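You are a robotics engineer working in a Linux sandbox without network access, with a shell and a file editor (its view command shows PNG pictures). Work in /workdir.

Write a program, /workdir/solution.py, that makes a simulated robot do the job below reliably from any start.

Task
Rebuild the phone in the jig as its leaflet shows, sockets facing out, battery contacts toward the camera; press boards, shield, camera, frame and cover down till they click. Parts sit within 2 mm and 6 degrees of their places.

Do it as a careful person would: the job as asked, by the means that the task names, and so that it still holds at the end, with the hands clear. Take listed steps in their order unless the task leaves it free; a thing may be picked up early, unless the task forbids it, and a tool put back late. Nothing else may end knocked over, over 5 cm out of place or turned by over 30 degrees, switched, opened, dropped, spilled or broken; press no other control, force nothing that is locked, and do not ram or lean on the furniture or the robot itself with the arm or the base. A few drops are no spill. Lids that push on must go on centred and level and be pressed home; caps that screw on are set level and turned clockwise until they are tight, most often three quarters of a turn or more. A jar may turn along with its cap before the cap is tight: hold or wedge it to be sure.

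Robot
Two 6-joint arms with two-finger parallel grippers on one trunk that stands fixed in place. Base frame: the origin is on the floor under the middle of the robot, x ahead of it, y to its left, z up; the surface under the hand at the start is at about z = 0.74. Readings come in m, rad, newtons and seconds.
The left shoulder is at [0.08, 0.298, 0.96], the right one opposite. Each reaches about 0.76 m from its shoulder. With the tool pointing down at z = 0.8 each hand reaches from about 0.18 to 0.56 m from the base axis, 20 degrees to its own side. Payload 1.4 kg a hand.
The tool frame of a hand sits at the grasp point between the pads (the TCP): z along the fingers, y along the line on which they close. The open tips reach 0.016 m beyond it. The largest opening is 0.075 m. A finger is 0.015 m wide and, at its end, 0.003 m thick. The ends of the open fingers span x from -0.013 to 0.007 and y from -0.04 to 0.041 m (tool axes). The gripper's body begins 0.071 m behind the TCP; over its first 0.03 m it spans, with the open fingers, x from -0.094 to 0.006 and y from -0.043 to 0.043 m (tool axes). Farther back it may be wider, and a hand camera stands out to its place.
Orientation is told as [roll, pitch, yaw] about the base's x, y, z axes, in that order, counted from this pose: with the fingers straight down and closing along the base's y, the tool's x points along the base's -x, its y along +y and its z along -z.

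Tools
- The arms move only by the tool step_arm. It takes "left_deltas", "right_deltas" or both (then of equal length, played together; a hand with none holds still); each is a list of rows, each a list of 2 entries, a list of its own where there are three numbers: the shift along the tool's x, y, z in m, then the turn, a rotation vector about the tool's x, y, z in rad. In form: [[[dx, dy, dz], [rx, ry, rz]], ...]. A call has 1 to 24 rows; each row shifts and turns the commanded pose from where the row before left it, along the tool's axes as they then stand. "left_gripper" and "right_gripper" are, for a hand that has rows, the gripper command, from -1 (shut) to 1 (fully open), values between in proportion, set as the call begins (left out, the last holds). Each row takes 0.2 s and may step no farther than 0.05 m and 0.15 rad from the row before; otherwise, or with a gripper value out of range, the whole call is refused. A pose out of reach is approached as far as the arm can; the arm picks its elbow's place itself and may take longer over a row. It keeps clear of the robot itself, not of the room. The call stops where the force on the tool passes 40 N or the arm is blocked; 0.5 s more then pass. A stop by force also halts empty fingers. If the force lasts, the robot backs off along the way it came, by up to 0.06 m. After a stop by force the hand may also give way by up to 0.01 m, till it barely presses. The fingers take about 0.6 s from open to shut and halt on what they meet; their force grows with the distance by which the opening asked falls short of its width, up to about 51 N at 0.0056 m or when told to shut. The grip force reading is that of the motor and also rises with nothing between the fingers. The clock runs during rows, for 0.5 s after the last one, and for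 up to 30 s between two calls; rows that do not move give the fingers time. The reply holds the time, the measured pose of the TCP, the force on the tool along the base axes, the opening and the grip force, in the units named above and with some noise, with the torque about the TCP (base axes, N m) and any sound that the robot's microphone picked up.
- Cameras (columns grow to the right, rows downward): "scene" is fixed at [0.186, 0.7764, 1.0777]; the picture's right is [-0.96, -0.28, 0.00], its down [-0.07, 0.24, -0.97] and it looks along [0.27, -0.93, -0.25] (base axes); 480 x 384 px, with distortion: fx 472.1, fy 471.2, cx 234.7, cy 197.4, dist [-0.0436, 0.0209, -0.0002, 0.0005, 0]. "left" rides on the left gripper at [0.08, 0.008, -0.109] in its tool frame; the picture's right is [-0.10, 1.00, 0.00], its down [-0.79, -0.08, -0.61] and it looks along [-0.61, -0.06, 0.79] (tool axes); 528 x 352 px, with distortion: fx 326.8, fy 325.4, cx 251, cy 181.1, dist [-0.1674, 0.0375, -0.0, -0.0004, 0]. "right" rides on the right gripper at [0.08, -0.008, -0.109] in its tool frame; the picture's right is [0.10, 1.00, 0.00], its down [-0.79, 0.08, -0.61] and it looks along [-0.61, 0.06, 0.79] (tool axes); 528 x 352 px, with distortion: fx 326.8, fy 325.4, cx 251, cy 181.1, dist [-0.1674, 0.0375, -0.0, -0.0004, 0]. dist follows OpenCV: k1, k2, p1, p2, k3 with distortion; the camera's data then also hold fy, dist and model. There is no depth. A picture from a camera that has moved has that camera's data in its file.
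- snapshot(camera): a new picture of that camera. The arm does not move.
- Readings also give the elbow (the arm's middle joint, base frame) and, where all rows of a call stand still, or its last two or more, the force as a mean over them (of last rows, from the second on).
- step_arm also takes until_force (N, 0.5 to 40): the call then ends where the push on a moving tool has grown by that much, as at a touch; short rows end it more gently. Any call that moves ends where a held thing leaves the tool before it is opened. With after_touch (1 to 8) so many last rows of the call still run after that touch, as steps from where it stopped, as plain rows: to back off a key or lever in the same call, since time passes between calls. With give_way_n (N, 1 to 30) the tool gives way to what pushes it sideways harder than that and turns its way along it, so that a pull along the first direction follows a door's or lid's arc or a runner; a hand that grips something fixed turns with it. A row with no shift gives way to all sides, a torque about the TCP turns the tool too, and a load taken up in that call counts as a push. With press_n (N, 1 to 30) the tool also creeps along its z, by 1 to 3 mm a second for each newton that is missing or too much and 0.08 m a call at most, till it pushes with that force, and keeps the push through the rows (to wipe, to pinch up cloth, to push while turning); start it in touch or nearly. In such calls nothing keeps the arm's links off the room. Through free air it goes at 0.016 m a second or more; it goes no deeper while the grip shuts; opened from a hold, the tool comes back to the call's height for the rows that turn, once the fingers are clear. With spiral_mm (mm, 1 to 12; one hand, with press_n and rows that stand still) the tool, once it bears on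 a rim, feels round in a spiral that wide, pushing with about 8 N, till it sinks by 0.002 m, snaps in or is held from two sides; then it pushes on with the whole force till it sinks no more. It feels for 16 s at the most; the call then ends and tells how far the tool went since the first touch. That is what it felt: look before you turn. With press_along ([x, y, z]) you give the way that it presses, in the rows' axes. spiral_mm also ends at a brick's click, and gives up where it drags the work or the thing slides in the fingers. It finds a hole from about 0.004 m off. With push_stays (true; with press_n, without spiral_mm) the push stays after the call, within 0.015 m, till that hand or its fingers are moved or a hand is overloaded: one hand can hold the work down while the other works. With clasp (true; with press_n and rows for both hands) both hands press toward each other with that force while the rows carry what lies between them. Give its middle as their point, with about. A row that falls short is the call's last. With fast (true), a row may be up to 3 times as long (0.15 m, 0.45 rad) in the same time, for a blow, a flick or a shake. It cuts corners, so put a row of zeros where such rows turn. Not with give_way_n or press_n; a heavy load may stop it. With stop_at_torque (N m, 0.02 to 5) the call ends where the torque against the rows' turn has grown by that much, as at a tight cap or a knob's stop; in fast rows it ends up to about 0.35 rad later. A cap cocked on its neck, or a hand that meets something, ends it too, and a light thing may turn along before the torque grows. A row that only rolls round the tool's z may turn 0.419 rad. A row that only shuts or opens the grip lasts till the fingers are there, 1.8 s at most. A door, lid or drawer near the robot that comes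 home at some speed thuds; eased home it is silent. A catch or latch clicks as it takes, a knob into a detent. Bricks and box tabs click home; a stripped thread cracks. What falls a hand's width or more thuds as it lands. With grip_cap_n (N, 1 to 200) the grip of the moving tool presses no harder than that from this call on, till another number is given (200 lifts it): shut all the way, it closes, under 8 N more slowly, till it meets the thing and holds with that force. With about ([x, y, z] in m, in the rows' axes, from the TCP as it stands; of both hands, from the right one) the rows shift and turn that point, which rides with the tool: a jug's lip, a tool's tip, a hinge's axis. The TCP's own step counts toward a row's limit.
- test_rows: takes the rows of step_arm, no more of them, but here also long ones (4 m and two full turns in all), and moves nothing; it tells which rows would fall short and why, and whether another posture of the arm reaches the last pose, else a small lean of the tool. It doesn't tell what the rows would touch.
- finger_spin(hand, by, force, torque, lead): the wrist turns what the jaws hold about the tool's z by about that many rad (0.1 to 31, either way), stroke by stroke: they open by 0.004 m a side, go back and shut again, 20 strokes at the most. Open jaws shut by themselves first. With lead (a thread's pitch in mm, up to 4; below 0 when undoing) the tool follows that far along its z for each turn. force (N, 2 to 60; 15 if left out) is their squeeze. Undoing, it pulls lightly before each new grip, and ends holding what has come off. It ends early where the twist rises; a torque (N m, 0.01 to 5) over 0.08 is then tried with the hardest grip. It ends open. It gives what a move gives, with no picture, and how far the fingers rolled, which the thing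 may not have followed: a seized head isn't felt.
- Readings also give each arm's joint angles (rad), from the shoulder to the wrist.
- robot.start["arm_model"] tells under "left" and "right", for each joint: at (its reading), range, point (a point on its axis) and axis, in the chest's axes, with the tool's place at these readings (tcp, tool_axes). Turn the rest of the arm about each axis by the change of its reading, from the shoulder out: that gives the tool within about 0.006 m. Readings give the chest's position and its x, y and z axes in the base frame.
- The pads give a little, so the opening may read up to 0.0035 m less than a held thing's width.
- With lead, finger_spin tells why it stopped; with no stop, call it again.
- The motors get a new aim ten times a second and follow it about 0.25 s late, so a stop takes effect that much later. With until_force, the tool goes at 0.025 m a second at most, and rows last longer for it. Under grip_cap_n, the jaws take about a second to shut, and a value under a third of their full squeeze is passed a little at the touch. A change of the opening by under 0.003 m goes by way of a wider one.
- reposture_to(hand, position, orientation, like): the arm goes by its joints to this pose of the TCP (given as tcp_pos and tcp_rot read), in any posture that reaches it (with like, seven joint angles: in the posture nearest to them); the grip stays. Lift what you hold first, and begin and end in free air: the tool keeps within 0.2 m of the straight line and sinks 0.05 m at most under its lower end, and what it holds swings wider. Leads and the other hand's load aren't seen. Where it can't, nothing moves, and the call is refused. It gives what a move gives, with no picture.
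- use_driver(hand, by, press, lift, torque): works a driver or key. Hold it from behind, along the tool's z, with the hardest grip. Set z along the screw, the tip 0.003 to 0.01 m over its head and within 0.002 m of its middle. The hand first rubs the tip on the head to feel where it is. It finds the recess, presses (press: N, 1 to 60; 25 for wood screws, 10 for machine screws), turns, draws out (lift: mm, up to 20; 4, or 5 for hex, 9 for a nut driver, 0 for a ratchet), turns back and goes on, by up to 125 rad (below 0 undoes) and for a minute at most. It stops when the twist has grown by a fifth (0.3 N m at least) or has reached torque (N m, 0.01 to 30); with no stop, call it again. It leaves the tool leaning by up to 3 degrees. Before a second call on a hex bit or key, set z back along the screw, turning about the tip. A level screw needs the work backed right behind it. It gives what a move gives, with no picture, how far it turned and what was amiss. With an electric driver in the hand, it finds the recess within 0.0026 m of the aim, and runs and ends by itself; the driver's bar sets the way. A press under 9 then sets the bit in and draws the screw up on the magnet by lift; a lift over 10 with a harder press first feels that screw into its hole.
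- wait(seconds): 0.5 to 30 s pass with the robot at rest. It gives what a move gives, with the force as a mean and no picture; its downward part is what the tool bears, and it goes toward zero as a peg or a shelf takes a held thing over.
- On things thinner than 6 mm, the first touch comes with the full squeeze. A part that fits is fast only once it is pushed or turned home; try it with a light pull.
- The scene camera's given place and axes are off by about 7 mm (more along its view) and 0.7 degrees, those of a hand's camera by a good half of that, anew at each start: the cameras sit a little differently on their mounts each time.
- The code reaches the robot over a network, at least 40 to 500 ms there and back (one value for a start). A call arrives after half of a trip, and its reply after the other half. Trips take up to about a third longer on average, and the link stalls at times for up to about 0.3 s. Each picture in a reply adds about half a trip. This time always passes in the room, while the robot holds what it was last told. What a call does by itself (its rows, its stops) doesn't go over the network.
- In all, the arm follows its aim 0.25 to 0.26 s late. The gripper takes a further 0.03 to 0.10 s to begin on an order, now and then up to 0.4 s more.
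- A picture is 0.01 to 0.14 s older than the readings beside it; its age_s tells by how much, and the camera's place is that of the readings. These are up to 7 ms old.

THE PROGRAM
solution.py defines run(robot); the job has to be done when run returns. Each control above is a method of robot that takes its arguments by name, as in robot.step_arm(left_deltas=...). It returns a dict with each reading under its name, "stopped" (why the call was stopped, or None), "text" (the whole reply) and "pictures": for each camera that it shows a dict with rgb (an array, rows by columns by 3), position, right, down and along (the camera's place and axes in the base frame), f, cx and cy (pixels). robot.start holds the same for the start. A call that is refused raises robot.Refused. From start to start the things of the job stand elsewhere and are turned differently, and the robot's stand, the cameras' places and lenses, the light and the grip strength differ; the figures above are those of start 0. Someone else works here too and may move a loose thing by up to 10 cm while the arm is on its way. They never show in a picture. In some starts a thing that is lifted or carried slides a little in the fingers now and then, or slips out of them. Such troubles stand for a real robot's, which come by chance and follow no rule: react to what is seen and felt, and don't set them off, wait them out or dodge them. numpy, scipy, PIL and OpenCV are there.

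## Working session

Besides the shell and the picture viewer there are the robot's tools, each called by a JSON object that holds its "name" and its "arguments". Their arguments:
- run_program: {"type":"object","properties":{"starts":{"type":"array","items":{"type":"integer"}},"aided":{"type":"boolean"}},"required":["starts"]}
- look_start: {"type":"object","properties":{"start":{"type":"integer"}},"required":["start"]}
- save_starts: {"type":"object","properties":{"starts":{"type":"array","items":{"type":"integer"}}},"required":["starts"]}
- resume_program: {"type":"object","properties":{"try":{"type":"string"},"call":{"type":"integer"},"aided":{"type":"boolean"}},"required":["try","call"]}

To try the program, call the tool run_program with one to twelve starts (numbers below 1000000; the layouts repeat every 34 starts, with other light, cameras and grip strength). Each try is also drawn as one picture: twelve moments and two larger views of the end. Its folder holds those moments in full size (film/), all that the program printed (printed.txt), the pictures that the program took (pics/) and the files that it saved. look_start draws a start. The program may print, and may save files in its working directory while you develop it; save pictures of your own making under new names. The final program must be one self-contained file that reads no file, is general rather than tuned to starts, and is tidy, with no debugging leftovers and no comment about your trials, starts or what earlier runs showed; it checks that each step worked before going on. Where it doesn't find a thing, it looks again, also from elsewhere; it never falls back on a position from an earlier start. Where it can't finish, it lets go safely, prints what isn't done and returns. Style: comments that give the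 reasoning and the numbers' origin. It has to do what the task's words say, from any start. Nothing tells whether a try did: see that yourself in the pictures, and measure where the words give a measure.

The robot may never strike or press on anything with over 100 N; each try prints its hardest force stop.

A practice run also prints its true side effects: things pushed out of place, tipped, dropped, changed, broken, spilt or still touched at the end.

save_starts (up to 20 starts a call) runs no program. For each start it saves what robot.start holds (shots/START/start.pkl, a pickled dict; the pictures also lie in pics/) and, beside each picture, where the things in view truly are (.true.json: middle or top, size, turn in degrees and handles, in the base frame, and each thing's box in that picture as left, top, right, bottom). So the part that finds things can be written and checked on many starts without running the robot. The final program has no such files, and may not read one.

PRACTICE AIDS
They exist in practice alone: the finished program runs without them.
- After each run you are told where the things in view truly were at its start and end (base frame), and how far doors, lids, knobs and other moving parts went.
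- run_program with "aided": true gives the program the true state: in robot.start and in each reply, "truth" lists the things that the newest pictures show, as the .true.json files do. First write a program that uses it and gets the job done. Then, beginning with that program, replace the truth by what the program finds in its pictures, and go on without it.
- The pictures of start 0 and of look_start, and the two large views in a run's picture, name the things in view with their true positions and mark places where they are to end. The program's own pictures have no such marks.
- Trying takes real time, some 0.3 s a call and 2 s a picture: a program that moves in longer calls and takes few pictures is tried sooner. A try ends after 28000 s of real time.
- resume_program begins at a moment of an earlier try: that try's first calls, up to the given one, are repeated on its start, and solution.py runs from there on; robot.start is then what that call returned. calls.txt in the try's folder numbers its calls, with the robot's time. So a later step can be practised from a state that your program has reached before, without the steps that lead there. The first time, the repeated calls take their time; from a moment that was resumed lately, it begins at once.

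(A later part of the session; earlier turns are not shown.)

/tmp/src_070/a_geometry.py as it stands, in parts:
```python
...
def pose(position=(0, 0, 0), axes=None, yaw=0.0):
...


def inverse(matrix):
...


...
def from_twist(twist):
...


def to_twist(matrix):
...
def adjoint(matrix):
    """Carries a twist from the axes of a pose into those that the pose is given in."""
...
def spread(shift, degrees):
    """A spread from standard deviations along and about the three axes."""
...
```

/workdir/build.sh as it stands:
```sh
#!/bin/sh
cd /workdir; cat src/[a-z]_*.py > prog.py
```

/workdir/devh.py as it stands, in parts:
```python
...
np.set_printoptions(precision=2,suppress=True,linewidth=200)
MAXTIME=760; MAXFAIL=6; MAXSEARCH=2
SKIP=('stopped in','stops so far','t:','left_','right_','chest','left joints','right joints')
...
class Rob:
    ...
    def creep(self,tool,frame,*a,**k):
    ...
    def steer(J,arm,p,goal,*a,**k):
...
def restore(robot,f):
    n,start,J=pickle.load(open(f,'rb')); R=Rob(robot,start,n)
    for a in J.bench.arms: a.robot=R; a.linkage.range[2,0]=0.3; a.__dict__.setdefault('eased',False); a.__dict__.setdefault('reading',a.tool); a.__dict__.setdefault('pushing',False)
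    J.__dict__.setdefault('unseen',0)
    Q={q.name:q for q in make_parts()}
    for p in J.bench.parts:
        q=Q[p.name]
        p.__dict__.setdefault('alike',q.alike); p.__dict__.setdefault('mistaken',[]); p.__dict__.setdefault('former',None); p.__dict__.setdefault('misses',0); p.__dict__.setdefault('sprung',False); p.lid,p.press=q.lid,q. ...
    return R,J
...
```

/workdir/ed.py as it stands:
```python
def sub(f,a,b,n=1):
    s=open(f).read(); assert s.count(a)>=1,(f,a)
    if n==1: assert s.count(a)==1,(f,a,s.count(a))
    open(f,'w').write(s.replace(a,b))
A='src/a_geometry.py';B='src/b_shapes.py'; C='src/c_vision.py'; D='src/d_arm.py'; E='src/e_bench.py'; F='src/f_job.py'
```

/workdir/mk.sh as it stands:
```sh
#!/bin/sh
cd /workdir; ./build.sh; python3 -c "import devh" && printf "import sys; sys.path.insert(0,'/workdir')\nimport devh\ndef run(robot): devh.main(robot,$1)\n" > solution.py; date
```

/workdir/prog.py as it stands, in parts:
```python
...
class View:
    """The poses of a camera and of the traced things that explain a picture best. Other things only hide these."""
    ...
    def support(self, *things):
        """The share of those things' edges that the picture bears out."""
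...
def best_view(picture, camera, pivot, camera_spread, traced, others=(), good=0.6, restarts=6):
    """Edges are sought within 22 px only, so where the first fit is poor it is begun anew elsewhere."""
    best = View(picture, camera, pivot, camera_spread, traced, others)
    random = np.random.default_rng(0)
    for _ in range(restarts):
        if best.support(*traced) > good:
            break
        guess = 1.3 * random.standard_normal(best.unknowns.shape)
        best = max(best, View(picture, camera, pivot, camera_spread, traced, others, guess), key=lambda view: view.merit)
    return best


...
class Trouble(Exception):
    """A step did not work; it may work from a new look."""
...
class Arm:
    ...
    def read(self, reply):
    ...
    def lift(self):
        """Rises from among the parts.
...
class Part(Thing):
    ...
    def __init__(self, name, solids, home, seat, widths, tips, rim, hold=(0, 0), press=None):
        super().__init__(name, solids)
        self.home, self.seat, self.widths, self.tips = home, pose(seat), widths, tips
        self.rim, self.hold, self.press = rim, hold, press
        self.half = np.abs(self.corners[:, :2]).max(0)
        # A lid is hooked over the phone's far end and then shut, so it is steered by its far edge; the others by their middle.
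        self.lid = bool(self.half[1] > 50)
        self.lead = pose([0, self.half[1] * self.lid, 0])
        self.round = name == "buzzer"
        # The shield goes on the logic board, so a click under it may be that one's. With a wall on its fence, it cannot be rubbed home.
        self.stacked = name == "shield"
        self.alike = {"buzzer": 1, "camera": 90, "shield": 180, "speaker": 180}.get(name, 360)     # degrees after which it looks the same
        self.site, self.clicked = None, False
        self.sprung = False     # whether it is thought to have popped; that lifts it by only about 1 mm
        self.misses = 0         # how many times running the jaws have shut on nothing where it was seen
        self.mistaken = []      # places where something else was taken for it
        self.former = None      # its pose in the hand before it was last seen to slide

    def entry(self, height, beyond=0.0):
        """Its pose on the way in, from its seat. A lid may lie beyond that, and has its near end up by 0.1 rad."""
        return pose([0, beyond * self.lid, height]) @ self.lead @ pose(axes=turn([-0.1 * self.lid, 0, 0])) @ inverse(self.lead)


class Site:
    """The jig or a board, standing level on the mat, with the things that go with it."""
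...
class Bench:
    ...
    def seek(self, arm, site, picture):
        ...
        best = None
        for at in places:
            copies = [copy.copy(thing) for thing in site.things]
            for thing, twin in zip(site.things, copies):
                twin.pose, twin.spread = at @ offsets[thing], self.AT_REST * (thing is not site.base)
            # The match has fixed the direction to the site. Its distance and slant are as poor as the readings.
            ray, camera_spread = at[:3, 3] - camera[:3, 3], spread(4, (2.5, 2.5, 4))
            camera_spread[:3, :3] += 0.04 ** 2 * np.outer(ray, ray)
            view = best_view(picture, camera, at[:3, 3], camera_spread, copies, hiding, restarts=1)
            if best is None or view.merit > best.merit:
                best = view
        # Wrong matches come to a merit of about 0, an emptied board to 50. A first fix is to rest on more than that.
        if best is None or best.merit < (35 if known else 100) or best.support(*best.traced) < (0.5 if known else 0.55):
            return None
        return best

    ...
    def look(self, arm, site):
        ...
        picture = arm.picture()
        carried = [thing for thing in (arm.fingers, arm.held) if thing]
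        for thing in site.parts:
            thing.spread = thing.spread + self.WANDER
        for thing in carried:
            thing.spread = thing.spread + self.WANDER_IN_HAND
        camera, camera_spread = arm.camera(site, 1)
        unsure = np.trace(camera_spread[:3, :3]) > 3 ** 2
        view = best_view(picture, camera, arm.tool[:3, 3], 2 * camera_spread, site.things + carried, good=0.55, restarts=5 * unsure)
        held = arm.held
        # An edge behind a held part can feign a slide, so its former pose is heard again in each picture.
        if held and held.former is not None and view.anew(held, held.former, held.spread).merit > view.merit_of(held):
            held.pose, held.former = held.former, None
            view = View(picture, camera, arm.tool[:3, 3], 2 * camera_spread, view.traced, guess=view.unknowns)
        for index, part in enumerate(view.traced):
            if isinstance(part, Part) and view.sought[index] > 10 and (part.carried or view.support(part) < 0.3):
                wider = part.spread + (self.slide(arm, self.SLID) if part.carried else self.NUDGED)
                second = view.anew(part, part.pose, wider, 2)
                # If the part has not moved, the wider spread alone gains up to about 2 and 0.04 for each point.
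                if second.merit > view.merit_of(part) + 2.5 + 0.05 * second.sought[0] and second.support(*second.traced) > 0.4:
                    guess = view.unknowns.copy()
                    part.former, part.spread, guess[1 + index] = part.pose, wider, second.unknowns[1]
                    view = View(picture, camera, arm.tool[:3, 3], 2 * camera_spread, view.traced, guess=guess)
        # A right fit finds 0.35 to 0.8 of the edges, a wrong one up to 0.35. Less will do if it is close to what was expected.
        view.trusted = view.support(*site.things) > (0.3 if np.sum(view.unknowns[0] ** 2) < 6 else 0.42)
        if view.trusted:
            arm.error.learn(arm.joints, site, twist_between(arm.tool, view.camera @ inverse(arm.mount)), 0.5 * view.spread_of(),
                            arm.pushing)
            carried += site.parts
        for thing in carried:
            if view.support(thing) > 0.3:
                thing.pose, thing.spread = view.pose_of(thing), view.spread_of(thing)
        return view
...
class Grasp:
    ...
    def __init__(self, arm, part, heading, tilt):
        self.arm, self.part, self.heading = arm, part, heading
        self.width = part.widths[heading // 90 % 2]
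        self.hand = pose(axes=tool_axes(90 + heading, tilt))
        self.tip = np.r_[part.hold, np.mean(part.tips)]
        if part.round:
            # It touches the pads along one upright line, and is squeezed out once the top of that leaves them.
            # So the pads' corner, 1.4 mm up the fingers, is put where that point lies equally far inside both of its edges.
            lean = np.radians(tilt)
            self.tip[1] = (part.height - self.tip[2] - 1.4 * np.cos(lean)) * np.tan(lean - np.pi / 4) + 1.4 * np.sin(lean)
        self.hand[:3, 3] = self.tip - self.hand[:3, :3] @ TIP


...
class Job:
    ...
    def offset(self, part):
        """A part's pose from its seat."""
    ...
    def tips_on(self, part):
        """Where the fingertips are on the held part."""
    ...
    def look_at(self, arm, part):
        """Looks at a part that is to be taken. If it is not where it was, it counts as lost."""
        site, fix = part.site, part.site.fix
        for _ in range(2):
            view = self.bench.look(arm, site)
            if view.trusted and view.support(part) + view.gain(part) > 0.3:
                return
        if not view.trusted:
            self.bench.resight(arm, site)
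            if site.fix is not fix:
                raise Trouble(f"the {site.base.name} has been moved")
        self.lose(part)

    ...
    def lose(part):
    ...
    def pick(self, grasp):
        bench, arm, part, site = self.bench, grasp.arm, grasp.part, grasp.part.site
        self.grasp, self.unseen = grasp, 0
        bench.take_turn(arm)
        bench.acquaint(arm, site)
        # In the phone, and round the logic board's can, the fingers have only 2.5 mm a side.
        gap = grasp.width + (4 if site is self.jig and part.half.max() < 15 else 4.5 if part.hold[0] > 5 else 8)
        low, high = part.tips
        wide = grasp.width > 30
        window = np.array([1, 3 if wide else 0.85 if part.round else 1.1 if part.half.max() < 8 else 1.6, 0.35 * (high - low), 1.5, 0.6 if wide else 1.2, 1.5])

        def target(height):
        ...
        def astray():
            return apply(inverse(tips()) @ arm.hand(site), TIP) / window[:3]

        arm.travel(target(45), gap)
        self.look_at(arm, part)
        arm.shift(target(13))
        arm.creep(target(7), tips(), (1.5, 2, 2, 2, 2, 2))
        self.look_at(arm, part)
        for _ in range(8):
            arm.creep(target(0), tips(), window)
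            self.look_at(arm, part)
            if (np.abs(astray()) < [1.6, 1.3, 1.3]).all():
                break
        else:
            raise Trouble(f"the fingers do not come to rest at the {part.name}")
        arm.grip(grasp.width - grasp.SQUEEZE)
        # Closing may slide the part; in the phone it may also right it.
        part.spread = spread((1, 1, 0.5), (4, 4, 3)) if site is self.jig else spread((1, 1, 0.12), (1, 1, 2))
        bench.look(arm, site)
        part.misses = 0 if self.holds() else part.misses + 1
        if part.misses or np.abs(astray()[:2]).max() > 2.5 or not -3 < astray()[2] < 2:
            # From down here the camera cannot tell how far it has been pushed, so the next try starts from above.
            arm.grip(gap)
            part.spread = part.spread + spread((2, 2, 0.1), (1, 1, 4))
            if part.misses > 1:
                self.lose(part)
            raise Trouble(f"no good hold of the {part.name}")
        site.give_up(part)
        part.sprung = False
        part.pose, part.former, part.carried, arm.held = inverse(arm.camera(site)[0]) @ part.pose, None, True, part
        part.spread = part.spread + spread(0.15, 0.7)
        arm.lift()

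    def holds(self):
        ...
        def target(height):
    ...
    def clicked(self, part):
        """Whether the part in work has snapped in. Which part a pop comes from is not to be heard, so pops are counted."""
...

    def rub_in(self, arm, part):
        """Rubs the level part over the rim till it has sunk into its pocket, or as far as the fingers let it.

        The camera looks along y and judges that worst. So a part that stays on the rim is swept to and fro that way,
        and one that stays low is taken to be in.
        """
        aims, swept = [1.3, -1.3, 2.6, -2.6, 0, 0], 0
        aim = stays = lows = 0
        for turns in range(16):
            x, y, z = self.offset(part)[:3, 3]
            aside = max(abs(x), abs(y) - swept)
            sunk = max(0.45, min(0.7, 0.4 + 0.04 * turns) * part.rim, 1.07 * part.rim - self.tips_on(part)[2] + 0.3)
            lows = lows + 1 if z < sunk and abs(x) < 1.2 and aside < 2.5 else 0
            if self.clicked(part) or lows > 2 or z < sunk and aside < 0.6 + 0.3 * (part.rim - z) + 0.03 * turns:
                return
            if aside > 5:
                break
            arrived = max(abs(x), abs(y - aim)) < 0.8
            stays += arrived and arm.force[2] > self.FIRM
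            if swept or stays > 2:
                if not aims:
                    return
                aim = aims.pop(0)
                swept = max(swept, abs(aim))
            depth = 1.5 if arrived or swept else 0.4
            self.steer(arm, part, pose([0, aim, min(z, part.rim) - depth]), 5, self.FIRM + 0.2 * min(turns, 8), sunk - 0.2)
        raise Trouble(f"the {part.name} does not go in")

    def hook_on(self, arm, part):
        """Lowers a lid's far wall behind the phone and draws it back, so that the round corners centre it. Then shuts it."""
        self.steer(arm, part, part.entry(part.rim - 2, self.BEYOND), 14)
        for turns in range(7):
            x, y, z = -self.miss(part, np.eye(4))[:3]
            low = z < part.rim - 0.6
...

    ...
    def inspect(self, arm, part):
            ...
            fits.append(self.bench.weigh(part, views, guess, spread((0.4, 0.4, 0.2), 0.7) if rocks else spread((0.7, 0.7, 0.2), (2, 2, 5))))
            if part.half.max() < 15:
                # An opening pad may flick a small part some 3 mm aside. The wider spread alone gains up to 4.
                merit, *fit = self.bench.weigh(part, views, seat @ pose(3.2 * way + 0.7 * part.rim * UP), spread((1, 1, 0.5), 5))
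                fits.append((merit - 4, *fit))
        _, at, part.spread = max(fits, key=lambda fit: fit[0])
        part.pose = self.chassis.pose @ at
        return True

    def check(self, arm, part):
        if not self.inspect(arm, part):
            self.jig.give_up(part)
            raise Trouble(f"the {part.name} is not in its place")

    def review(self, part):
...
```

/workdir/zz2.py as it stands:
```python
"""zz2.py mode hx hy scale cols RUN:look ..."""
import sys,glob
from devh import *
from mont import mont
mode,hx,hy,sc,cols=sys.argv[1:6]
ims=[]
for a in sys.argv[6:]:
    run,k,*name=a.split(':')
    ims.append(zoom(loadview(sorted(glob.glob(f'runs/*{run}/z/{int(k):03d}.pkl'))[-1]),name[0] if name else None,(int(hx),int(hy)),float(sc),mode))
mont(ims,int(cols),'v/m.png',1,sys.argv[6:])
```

```bash
cd /workdir; cp -r src old/src_077; cat > e61.py <<'E'
from ed import *
sub(C,'''    """Edges are sought within 22 px only, so where the first fit is poor it is begun anew elsewhere."""
    best = View(picture, camera, pivot, camera_spread, traced, others)
    random = np.random.default_rng(0)
    for _ in range(restarts):
        if best.support(*traced) > good:
            break
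        guess = 1.3 * random.standard_normal(best.unknowns.shape)
        best = max(best, View(picture, camera, pivot, camera_spread, traced, others, guess), key=lambda view: view.merit)
    return best''','''    """Edges are sought within 22 px only. So a poor fit is begun anew: from the camera's pose that it came to, else at random."""
    best = View(picture, camera, pivot, camera_spread, traced, others)
    judged = [thing for thing in traced if not thing.carried] or traced
    random, gained = np.random.default_rng(0), True
    for _ in range(restarts):
        if best.support(*judged) > good:
            break
        guess = 1.3 * random.standard_normal(best.unknowns.shape)
        if gained and camera_spread.any():
            guess[0], guess[1:] = best.unknowns[0], 0
        view = View(picture, camera, pivot, camera_spread, traced, others, guess)
        gained, best = view.merit > best.merit + 5, max(best, view, key=lambda view: view.merit)
    return best''')
sub(E,"copies, hiding, restarts=1)","copies, hiding, restarts=2)")
sub(E,"good=0.55, restarts=5 * unsure)","good=0.55, restarts=8 * unsure)")
sub(E,'''        # A right fit finds 0.35 to 0.8 of the edges, a wrong one up to 0.35. Less will do if it is close to what was expected.
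        view.trusted = view.support(*site.things) > (0.3 if np.sum(view.unknowns[0] ** 2) < 6 else 0.42)''','''        # A right fit finds 0.35 to 0.8 of the edges, a wrong one up to 0.45. Less will do if it is close to what was expected.
        view.trusted = view.support(*site.things) > (0.48 if unsure else 0.3 if np.sum(view.unknowns[0] ** 2) < 6 else 0.42)''')
sub(E,'''        self.former = None      # its pose in the hand before it was last seen to slide
''','''        self.former = None      # its pose in the hand before it was last seen to slide
        self.barred = []        # how far along y from its seat it has seemed to be when it stayed on the rim, in this hold

    @property
    def aim(self):
        """The y from its seat at which it is set down: the nearest that is not within the bevels' 1 mm of a barred one."""
        return min(np.arange(-3, 3.1, 0.5), key=lambda y: abs(y + 0.1) + 10 * any(abs(y - other) < 1.1 for other in self.barred))
''')
sub(E,"pose([0, beyond * self.lid, height]) @ self.lead","pose([0, beyond if self.lid else self.aim, height]) @ self.lead")
sub(F,'''        self.tip = np.r_[part.hold, np.mean(part.tips)]
''','''        self.tip = np.r_[part.hold, np.mean(part.tips)]
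        if part.stacked and part.site.base.name == "jig":
            self.tip[2] += 0.7      # a finger may come down on the logic board's can
''')
sub(F,'''            if site.fix is not fix:
                raise Trouble(f"the {site.base.name} has been moved")
        self.lose(part)''','''            part.misses += 1
            if site.fix is not fix or part.misses < 2:
                raise Trouble(f"the {site.base.name} was not where it was expected")
        self.lose(part)''')
sub(E,"# how many times running the jaws have shut on nothing where it was seen","# how many times running it has not been taken from where it was seen")
sub(F,'''        self.grasp, self.unseen = grasp, 0
''','''        self.grasp, self.unseen, part.barred = grasp, 0, []
''')
sub(F,'''        for _ in range(8):
            arm.creep(target(0), tips(), window)
            self.look_at(arm, part)
            if (np.abs(astray()) < [1.6, 1.3, 1.3]).all():
                break''','''        for turns in range(4 if site is self.jig else 8):
            arm.creep(target(0), tips(), window)
            self.look_at(arm, part)
            # In the phone a neighbour may keep the fingers from going lower.
            if (np.abs(astray()) < [1.6, 1.3, 2.2 if turns and site is self.jig else 1.3]).all():
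                break''')
sub(F,"not -3 < astray()[2] < 2:","not -3 < astray()[2] < 2 + (site is self.jig):")
sub(F,'''        part.spread = part.spread + spread(0.15, 0.7)
        arm.lift()
''','''        if part.half.max() < 15:
            self.square(part)
        part.spread = part.spread + spread(0.15, 0.7)
        arm.lift()

    def square(self, part):
        """The pads leave a part no other place than midway between them and square to them; small silver ones are seen less surely."""
        grasp = self.grasp
        tips, fixed = pose(grasp.tip, yaw=grasp.heading), np.array([1, 0, 0, 0, 0, not part.round])
        slid = to_twist(inverse(part.pose @ tips) @ grasp.arm.fingers.pose @ inverse(grasp.hand) @ tips)
        free = adjoint(tips) @ np.diag(1 - fixed) @ adjoint(inverse(tips))
        part.pose, part.spread = part.pose @ tips @ from_twist(slid * fixed) @ inverse(tips), free @ part.spread @ free.T
''')
s=open(F).read()
i=s.index('    def rub_in'); j=s.index('    def hook_on')
s=s[:i]+'''    def rub_in(self, arm, part):
        """Rubs the level part over the rim till it has sunk into its pocket, or as far as the fingers let it.

        The camera looks along y and may misjudge that by 2 mm, and long rubbing only drags the phone along. So a part
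        that stays on the rim is lifted and set down at another y. One that sticks in the bevel drops in when it is let go.
        """
        stays = lows = 0
        for turns in range(12):
            x, y, z = self.offset(part)[:3, 3]
            aside = max(abs(x), abs(y - part.aim))
            sunk = max(0.45, min(0.7, 0.4 + 0.04 * turns) * part.rim, 1.07 * part.rim - self.tips_on(part)[2] + 0.3)
            lows = lows + 1 if z < sunk and abs(x) < 1.2 and aside < 2.5 else 0
            stays += arm.force[2] > self.FIRM - 0.5
            if self.clicked(part) or lows > 2 or z < sunk and aside < 0.6 + 0.3 * (part.rim - z) + 0.03 * turns:
                return
            if stays > 3 and (aside < 0.9 and z < part.rim + 0.1 * (len(part.barred) - 1) or len(part.barred) > 3):
                return
            if stays > 4 and not lows or aside > 5:
                break
            depth = 1.5 if aside < 0.8 else 0.4
            self.steer(arm, part, pose([0, part.aim, min(z, part.rim) - depth]), 5, self.FIRM + 0.2 * min(turns, 8), sunk - 0.2)
        if abs(x) < 0.9:
            part.barred.append(y)
        raise Trouble(f"the {part.name} does not go in there")

'''+s[j:]
open(F,'w').write(s)
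sub('devh.py',"p.__dict__.setdefault('alike',q.alike);","p.__dict__.setdefault('barred',[]); p.__dict__.setdefault('alike',q.alike);")
E
python3 e61.py && ./build.sh && python3 -c "import devh" && grep -n "def adjoint" -A8 src/a_geometry.py; python3 zz2.py pd 60 40 4 3 075_start190:62:shi 075_start190:64:shi 075_start190:66:shi 075_start190:81:shi 075_start182:92:shi 077_start218:82:shi 2>&1 | tail -3; ls runs/075_start190/z | head -30 | tr '\n' ' '
```

```text
73:def adjoint(matrix):
74-    """Carries a twist from the axes of a pose into those that the pose is given in."""
75-    axes = matrix[:3, :3]
76-    return np.block([[axes, np.cross(matrix[:3, 3], axes, axisb=0, axisc=0)], [np.zeros((3, 3)), axes]])
77-
78-
79-def spread(shift, degrees):
80-    """A spread from standard deviations along and about the three axes."""
81-    return np.diag(np.r_[np.broadcast_to(shift, 3), np.radians(np.broadcast_to(degrees, 3))] ** 2)
    ims.append(zoom(loadview(sorted(glob.glob(f'runs/*{run}/z/{int(k):03d}.pkl'))[-1]),name[0] if name else None,(int(hx),int(hy)),float(sc),mode))
                             ~~~~~~~~~~~~~~~~~~~~~~~~~~~~~~~~~~~~~~~~~~~~~~~~~~~~^^^^
IndexError: list index out of range
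010.pkl 015.pkl 020.pkl 022.pkl 030.pkl 034.pkl 038.pkl 050.pkl 052.pkl 054.pkl 058.pkl 064.pkl 066.pkl 072.pkl 076.pkl 080.pkl 081.pkl 088.pkl 090.pkl 092.pkl 099.pkl 103.pkl 119.pkl 121.pkl 123.pkl 128.pkl 133.pkl 145.pkl 147.pkl 149.pkl 
```

```bash
cd /workdir; python3 zz2.py pd 55 38 4 3 075_start190:64:shi 075_start190:66:shi 075_start190:72:shi 075_start190:81:shi 075_start182:92:shi 077_start218:82:shi 2>&1 | tail -3; grep -v '^$' runs/075_start190/printed.txt | sed -n '/^===== shield/,/^INSPECT/p' | grep 'look\|creep' | cut -c1-200
```

```text
 look[54] r 0.1s lag0.3 q0.81 d [ 0.4 -0.5 -0.4 -0.  -0.1 -0. ] whi0.83 shi0.67 fin0.74
  creep[57] (-2.7 3.4 21.4) (-0.7 0.6 5.0) (0.4 -0.7 0.1) rot [ 0.3  0.1 -0.3]
 look[58] r 0.2s lag0.5 q0.70 d [-0.4  0.5  0.6  0.1 -0.   0. ] whi0.74 shi0.82 buz0.59 cam0.54 ear0.90 fin0.63
  creep[63] (-0.2 -0.9 7.7) (-1.3 -2.3 2.5) (-2.4 -0.9 0.9) (-2.3 -1.1 0.4) (-1.5 -1.0 0.0) (-1.0 -0.9 -0.3) rot [0.3 0.1 0.6]
 look[64] r 0.2s lag0.3 q0.68 d [-0.1 -0.1  0.2  0.   0.  -0. ] whi0.71 shi0.77 buz0.60 cam0.53 ear0.86 fin0.70
 look[66] r 0.2s lag0.3 q0.70 d [-0.  -0.3  0.2  0.  -0.   0. ] whi0.75 shi0.77 buz0.58 cam0.52 ear0.89 fin0.69
 look[72] r 0.4s lag0.2 q0.70 d [ 0.3  0.2 -0.1 -0.1 -0.   0. ] jig0.53 cha0.72 fin0.71 shi0.79
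.look[72]  edge [-1.5 -2.4 38.1 -0.2 -0.2 -0.2] F [ 3.1  3.  -0.4] tips [-0.  -1.1 -0.1] 19.8
  creep[75] (-3.4 5.4 22.8) (0.1 -1.2 4.4) (1.4 -1.4 -0.9) rot [-0.  -0.1 -0. ]
 look[76] r 0.4s lag0.2 q0.70 d [ 0.2  0.1  0.2  0.  -0.1  0.1] jig0.70 cha0.70 fin0.67 shi0.64
.look[76]  edge [ 1.3 -1.   9.1  0.1  0.1  0.2] F [-2.  -0.4  1.4] tips [-0.1 -1.1 -0. ] 19.8
  creep[79] (1.3 -1.0 4.7) (1.0 -1.1 0.6) (1.1 -1.8 -1.5) (0.4 -0.5 -0.9) rot [0.  0.4 0. ]
 look[80] r 0.4s lag0.3 q0.67 d [-0.2 -0.  -0.  -0.  -0.1  0. ] jig0.71 cha0.66 fin0.64 shi0.70
.look[80]  edge [0.4 0.1 3.6 0.1 0.4 0.2] F [-4.8 -2.   1.1] tips [-0.1 -1.1 -0.1] 19.8
  creep[80] (0.4 0.1 0.5) rot [0.1 0.4 0.2]
 look[81] r 0.4s lag0.2 q0.67 d [-0.1 -0.   0.   0.  -0.  -0. ] jig0.73 cha0.66 fin0.64 shi0.71
.look[81]  edge [0.4 0.2 3.6 0.1 0.4 0.3] F [-4.8 -2.   1.1] tips [-0.1 -1.2 -0.1] 19.8
 look[88] r 0.3s lag0.2 q0.62 d [ 0.8 -0.1  0.5  0.1  0.1 -0. ] jig0.62 cha0.63 shi0.40 fin0.86
 look[90] r 0.4s lag0.3 q0.65 d [ 0.  -0.1 -0.3 -0.2  0.1  0. ] jig0.64 cha0.66 shi0.35 fin0.75
```

View /workdir/v/m.png

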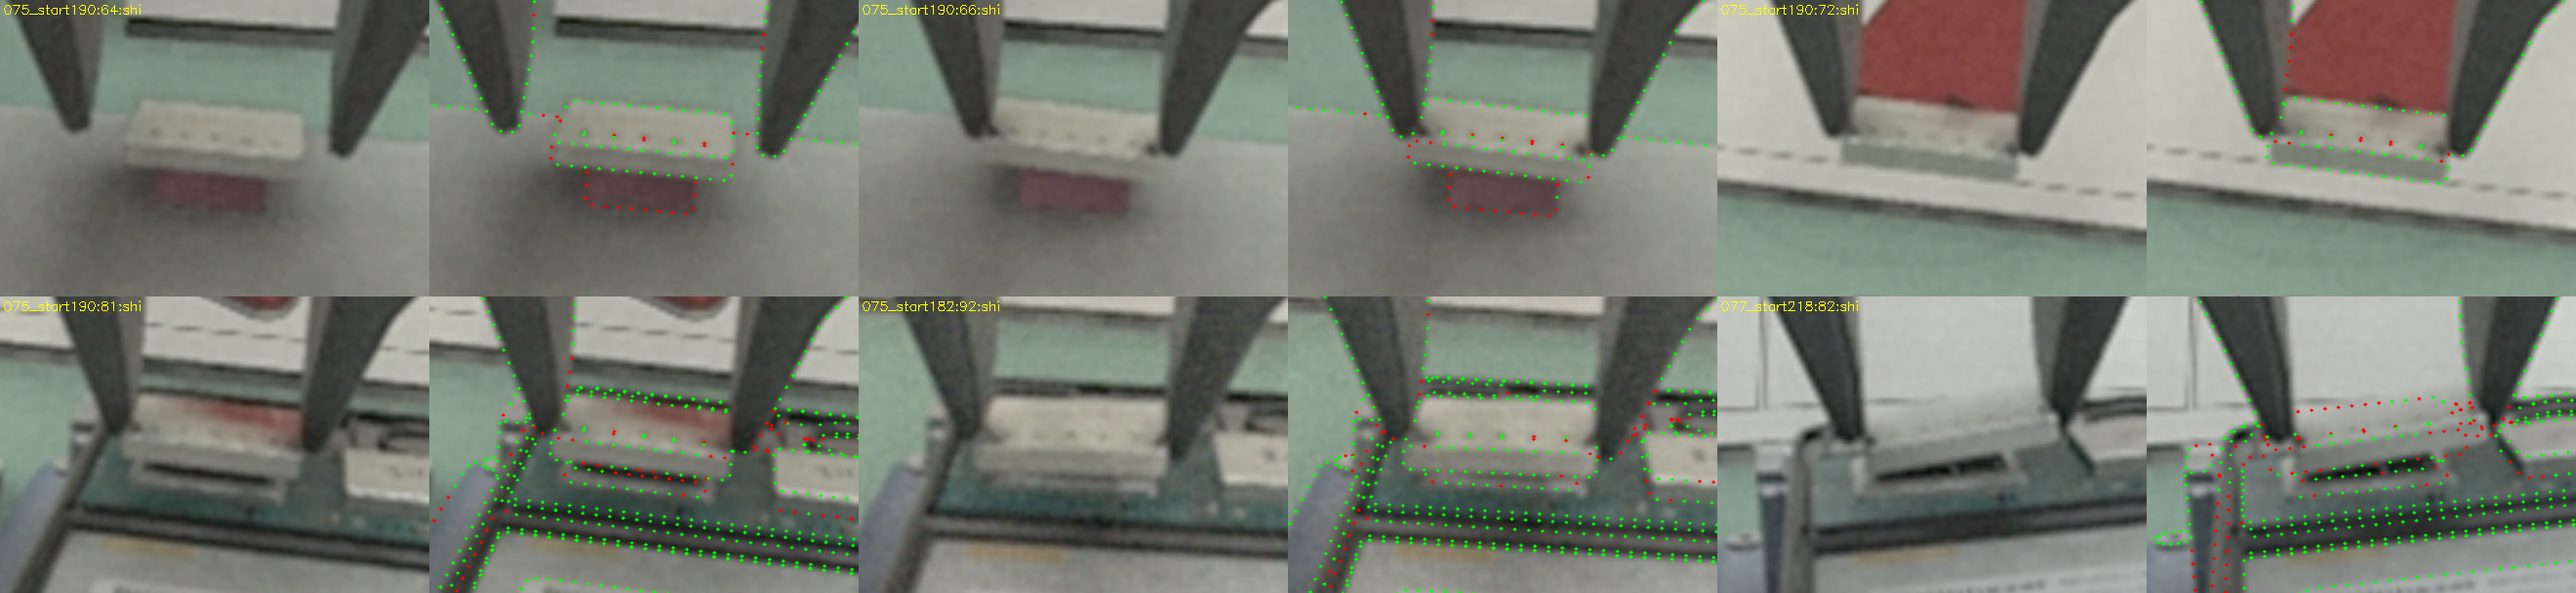

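```bash
cd /workdir; sed -i 's/^MAXTIME=760; MAXFAIL=6/MAXTIME=1900; MAXFAIL=9/' devh.py; ./mk.sh ""
```

```text
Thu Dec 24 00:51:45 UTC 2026
```

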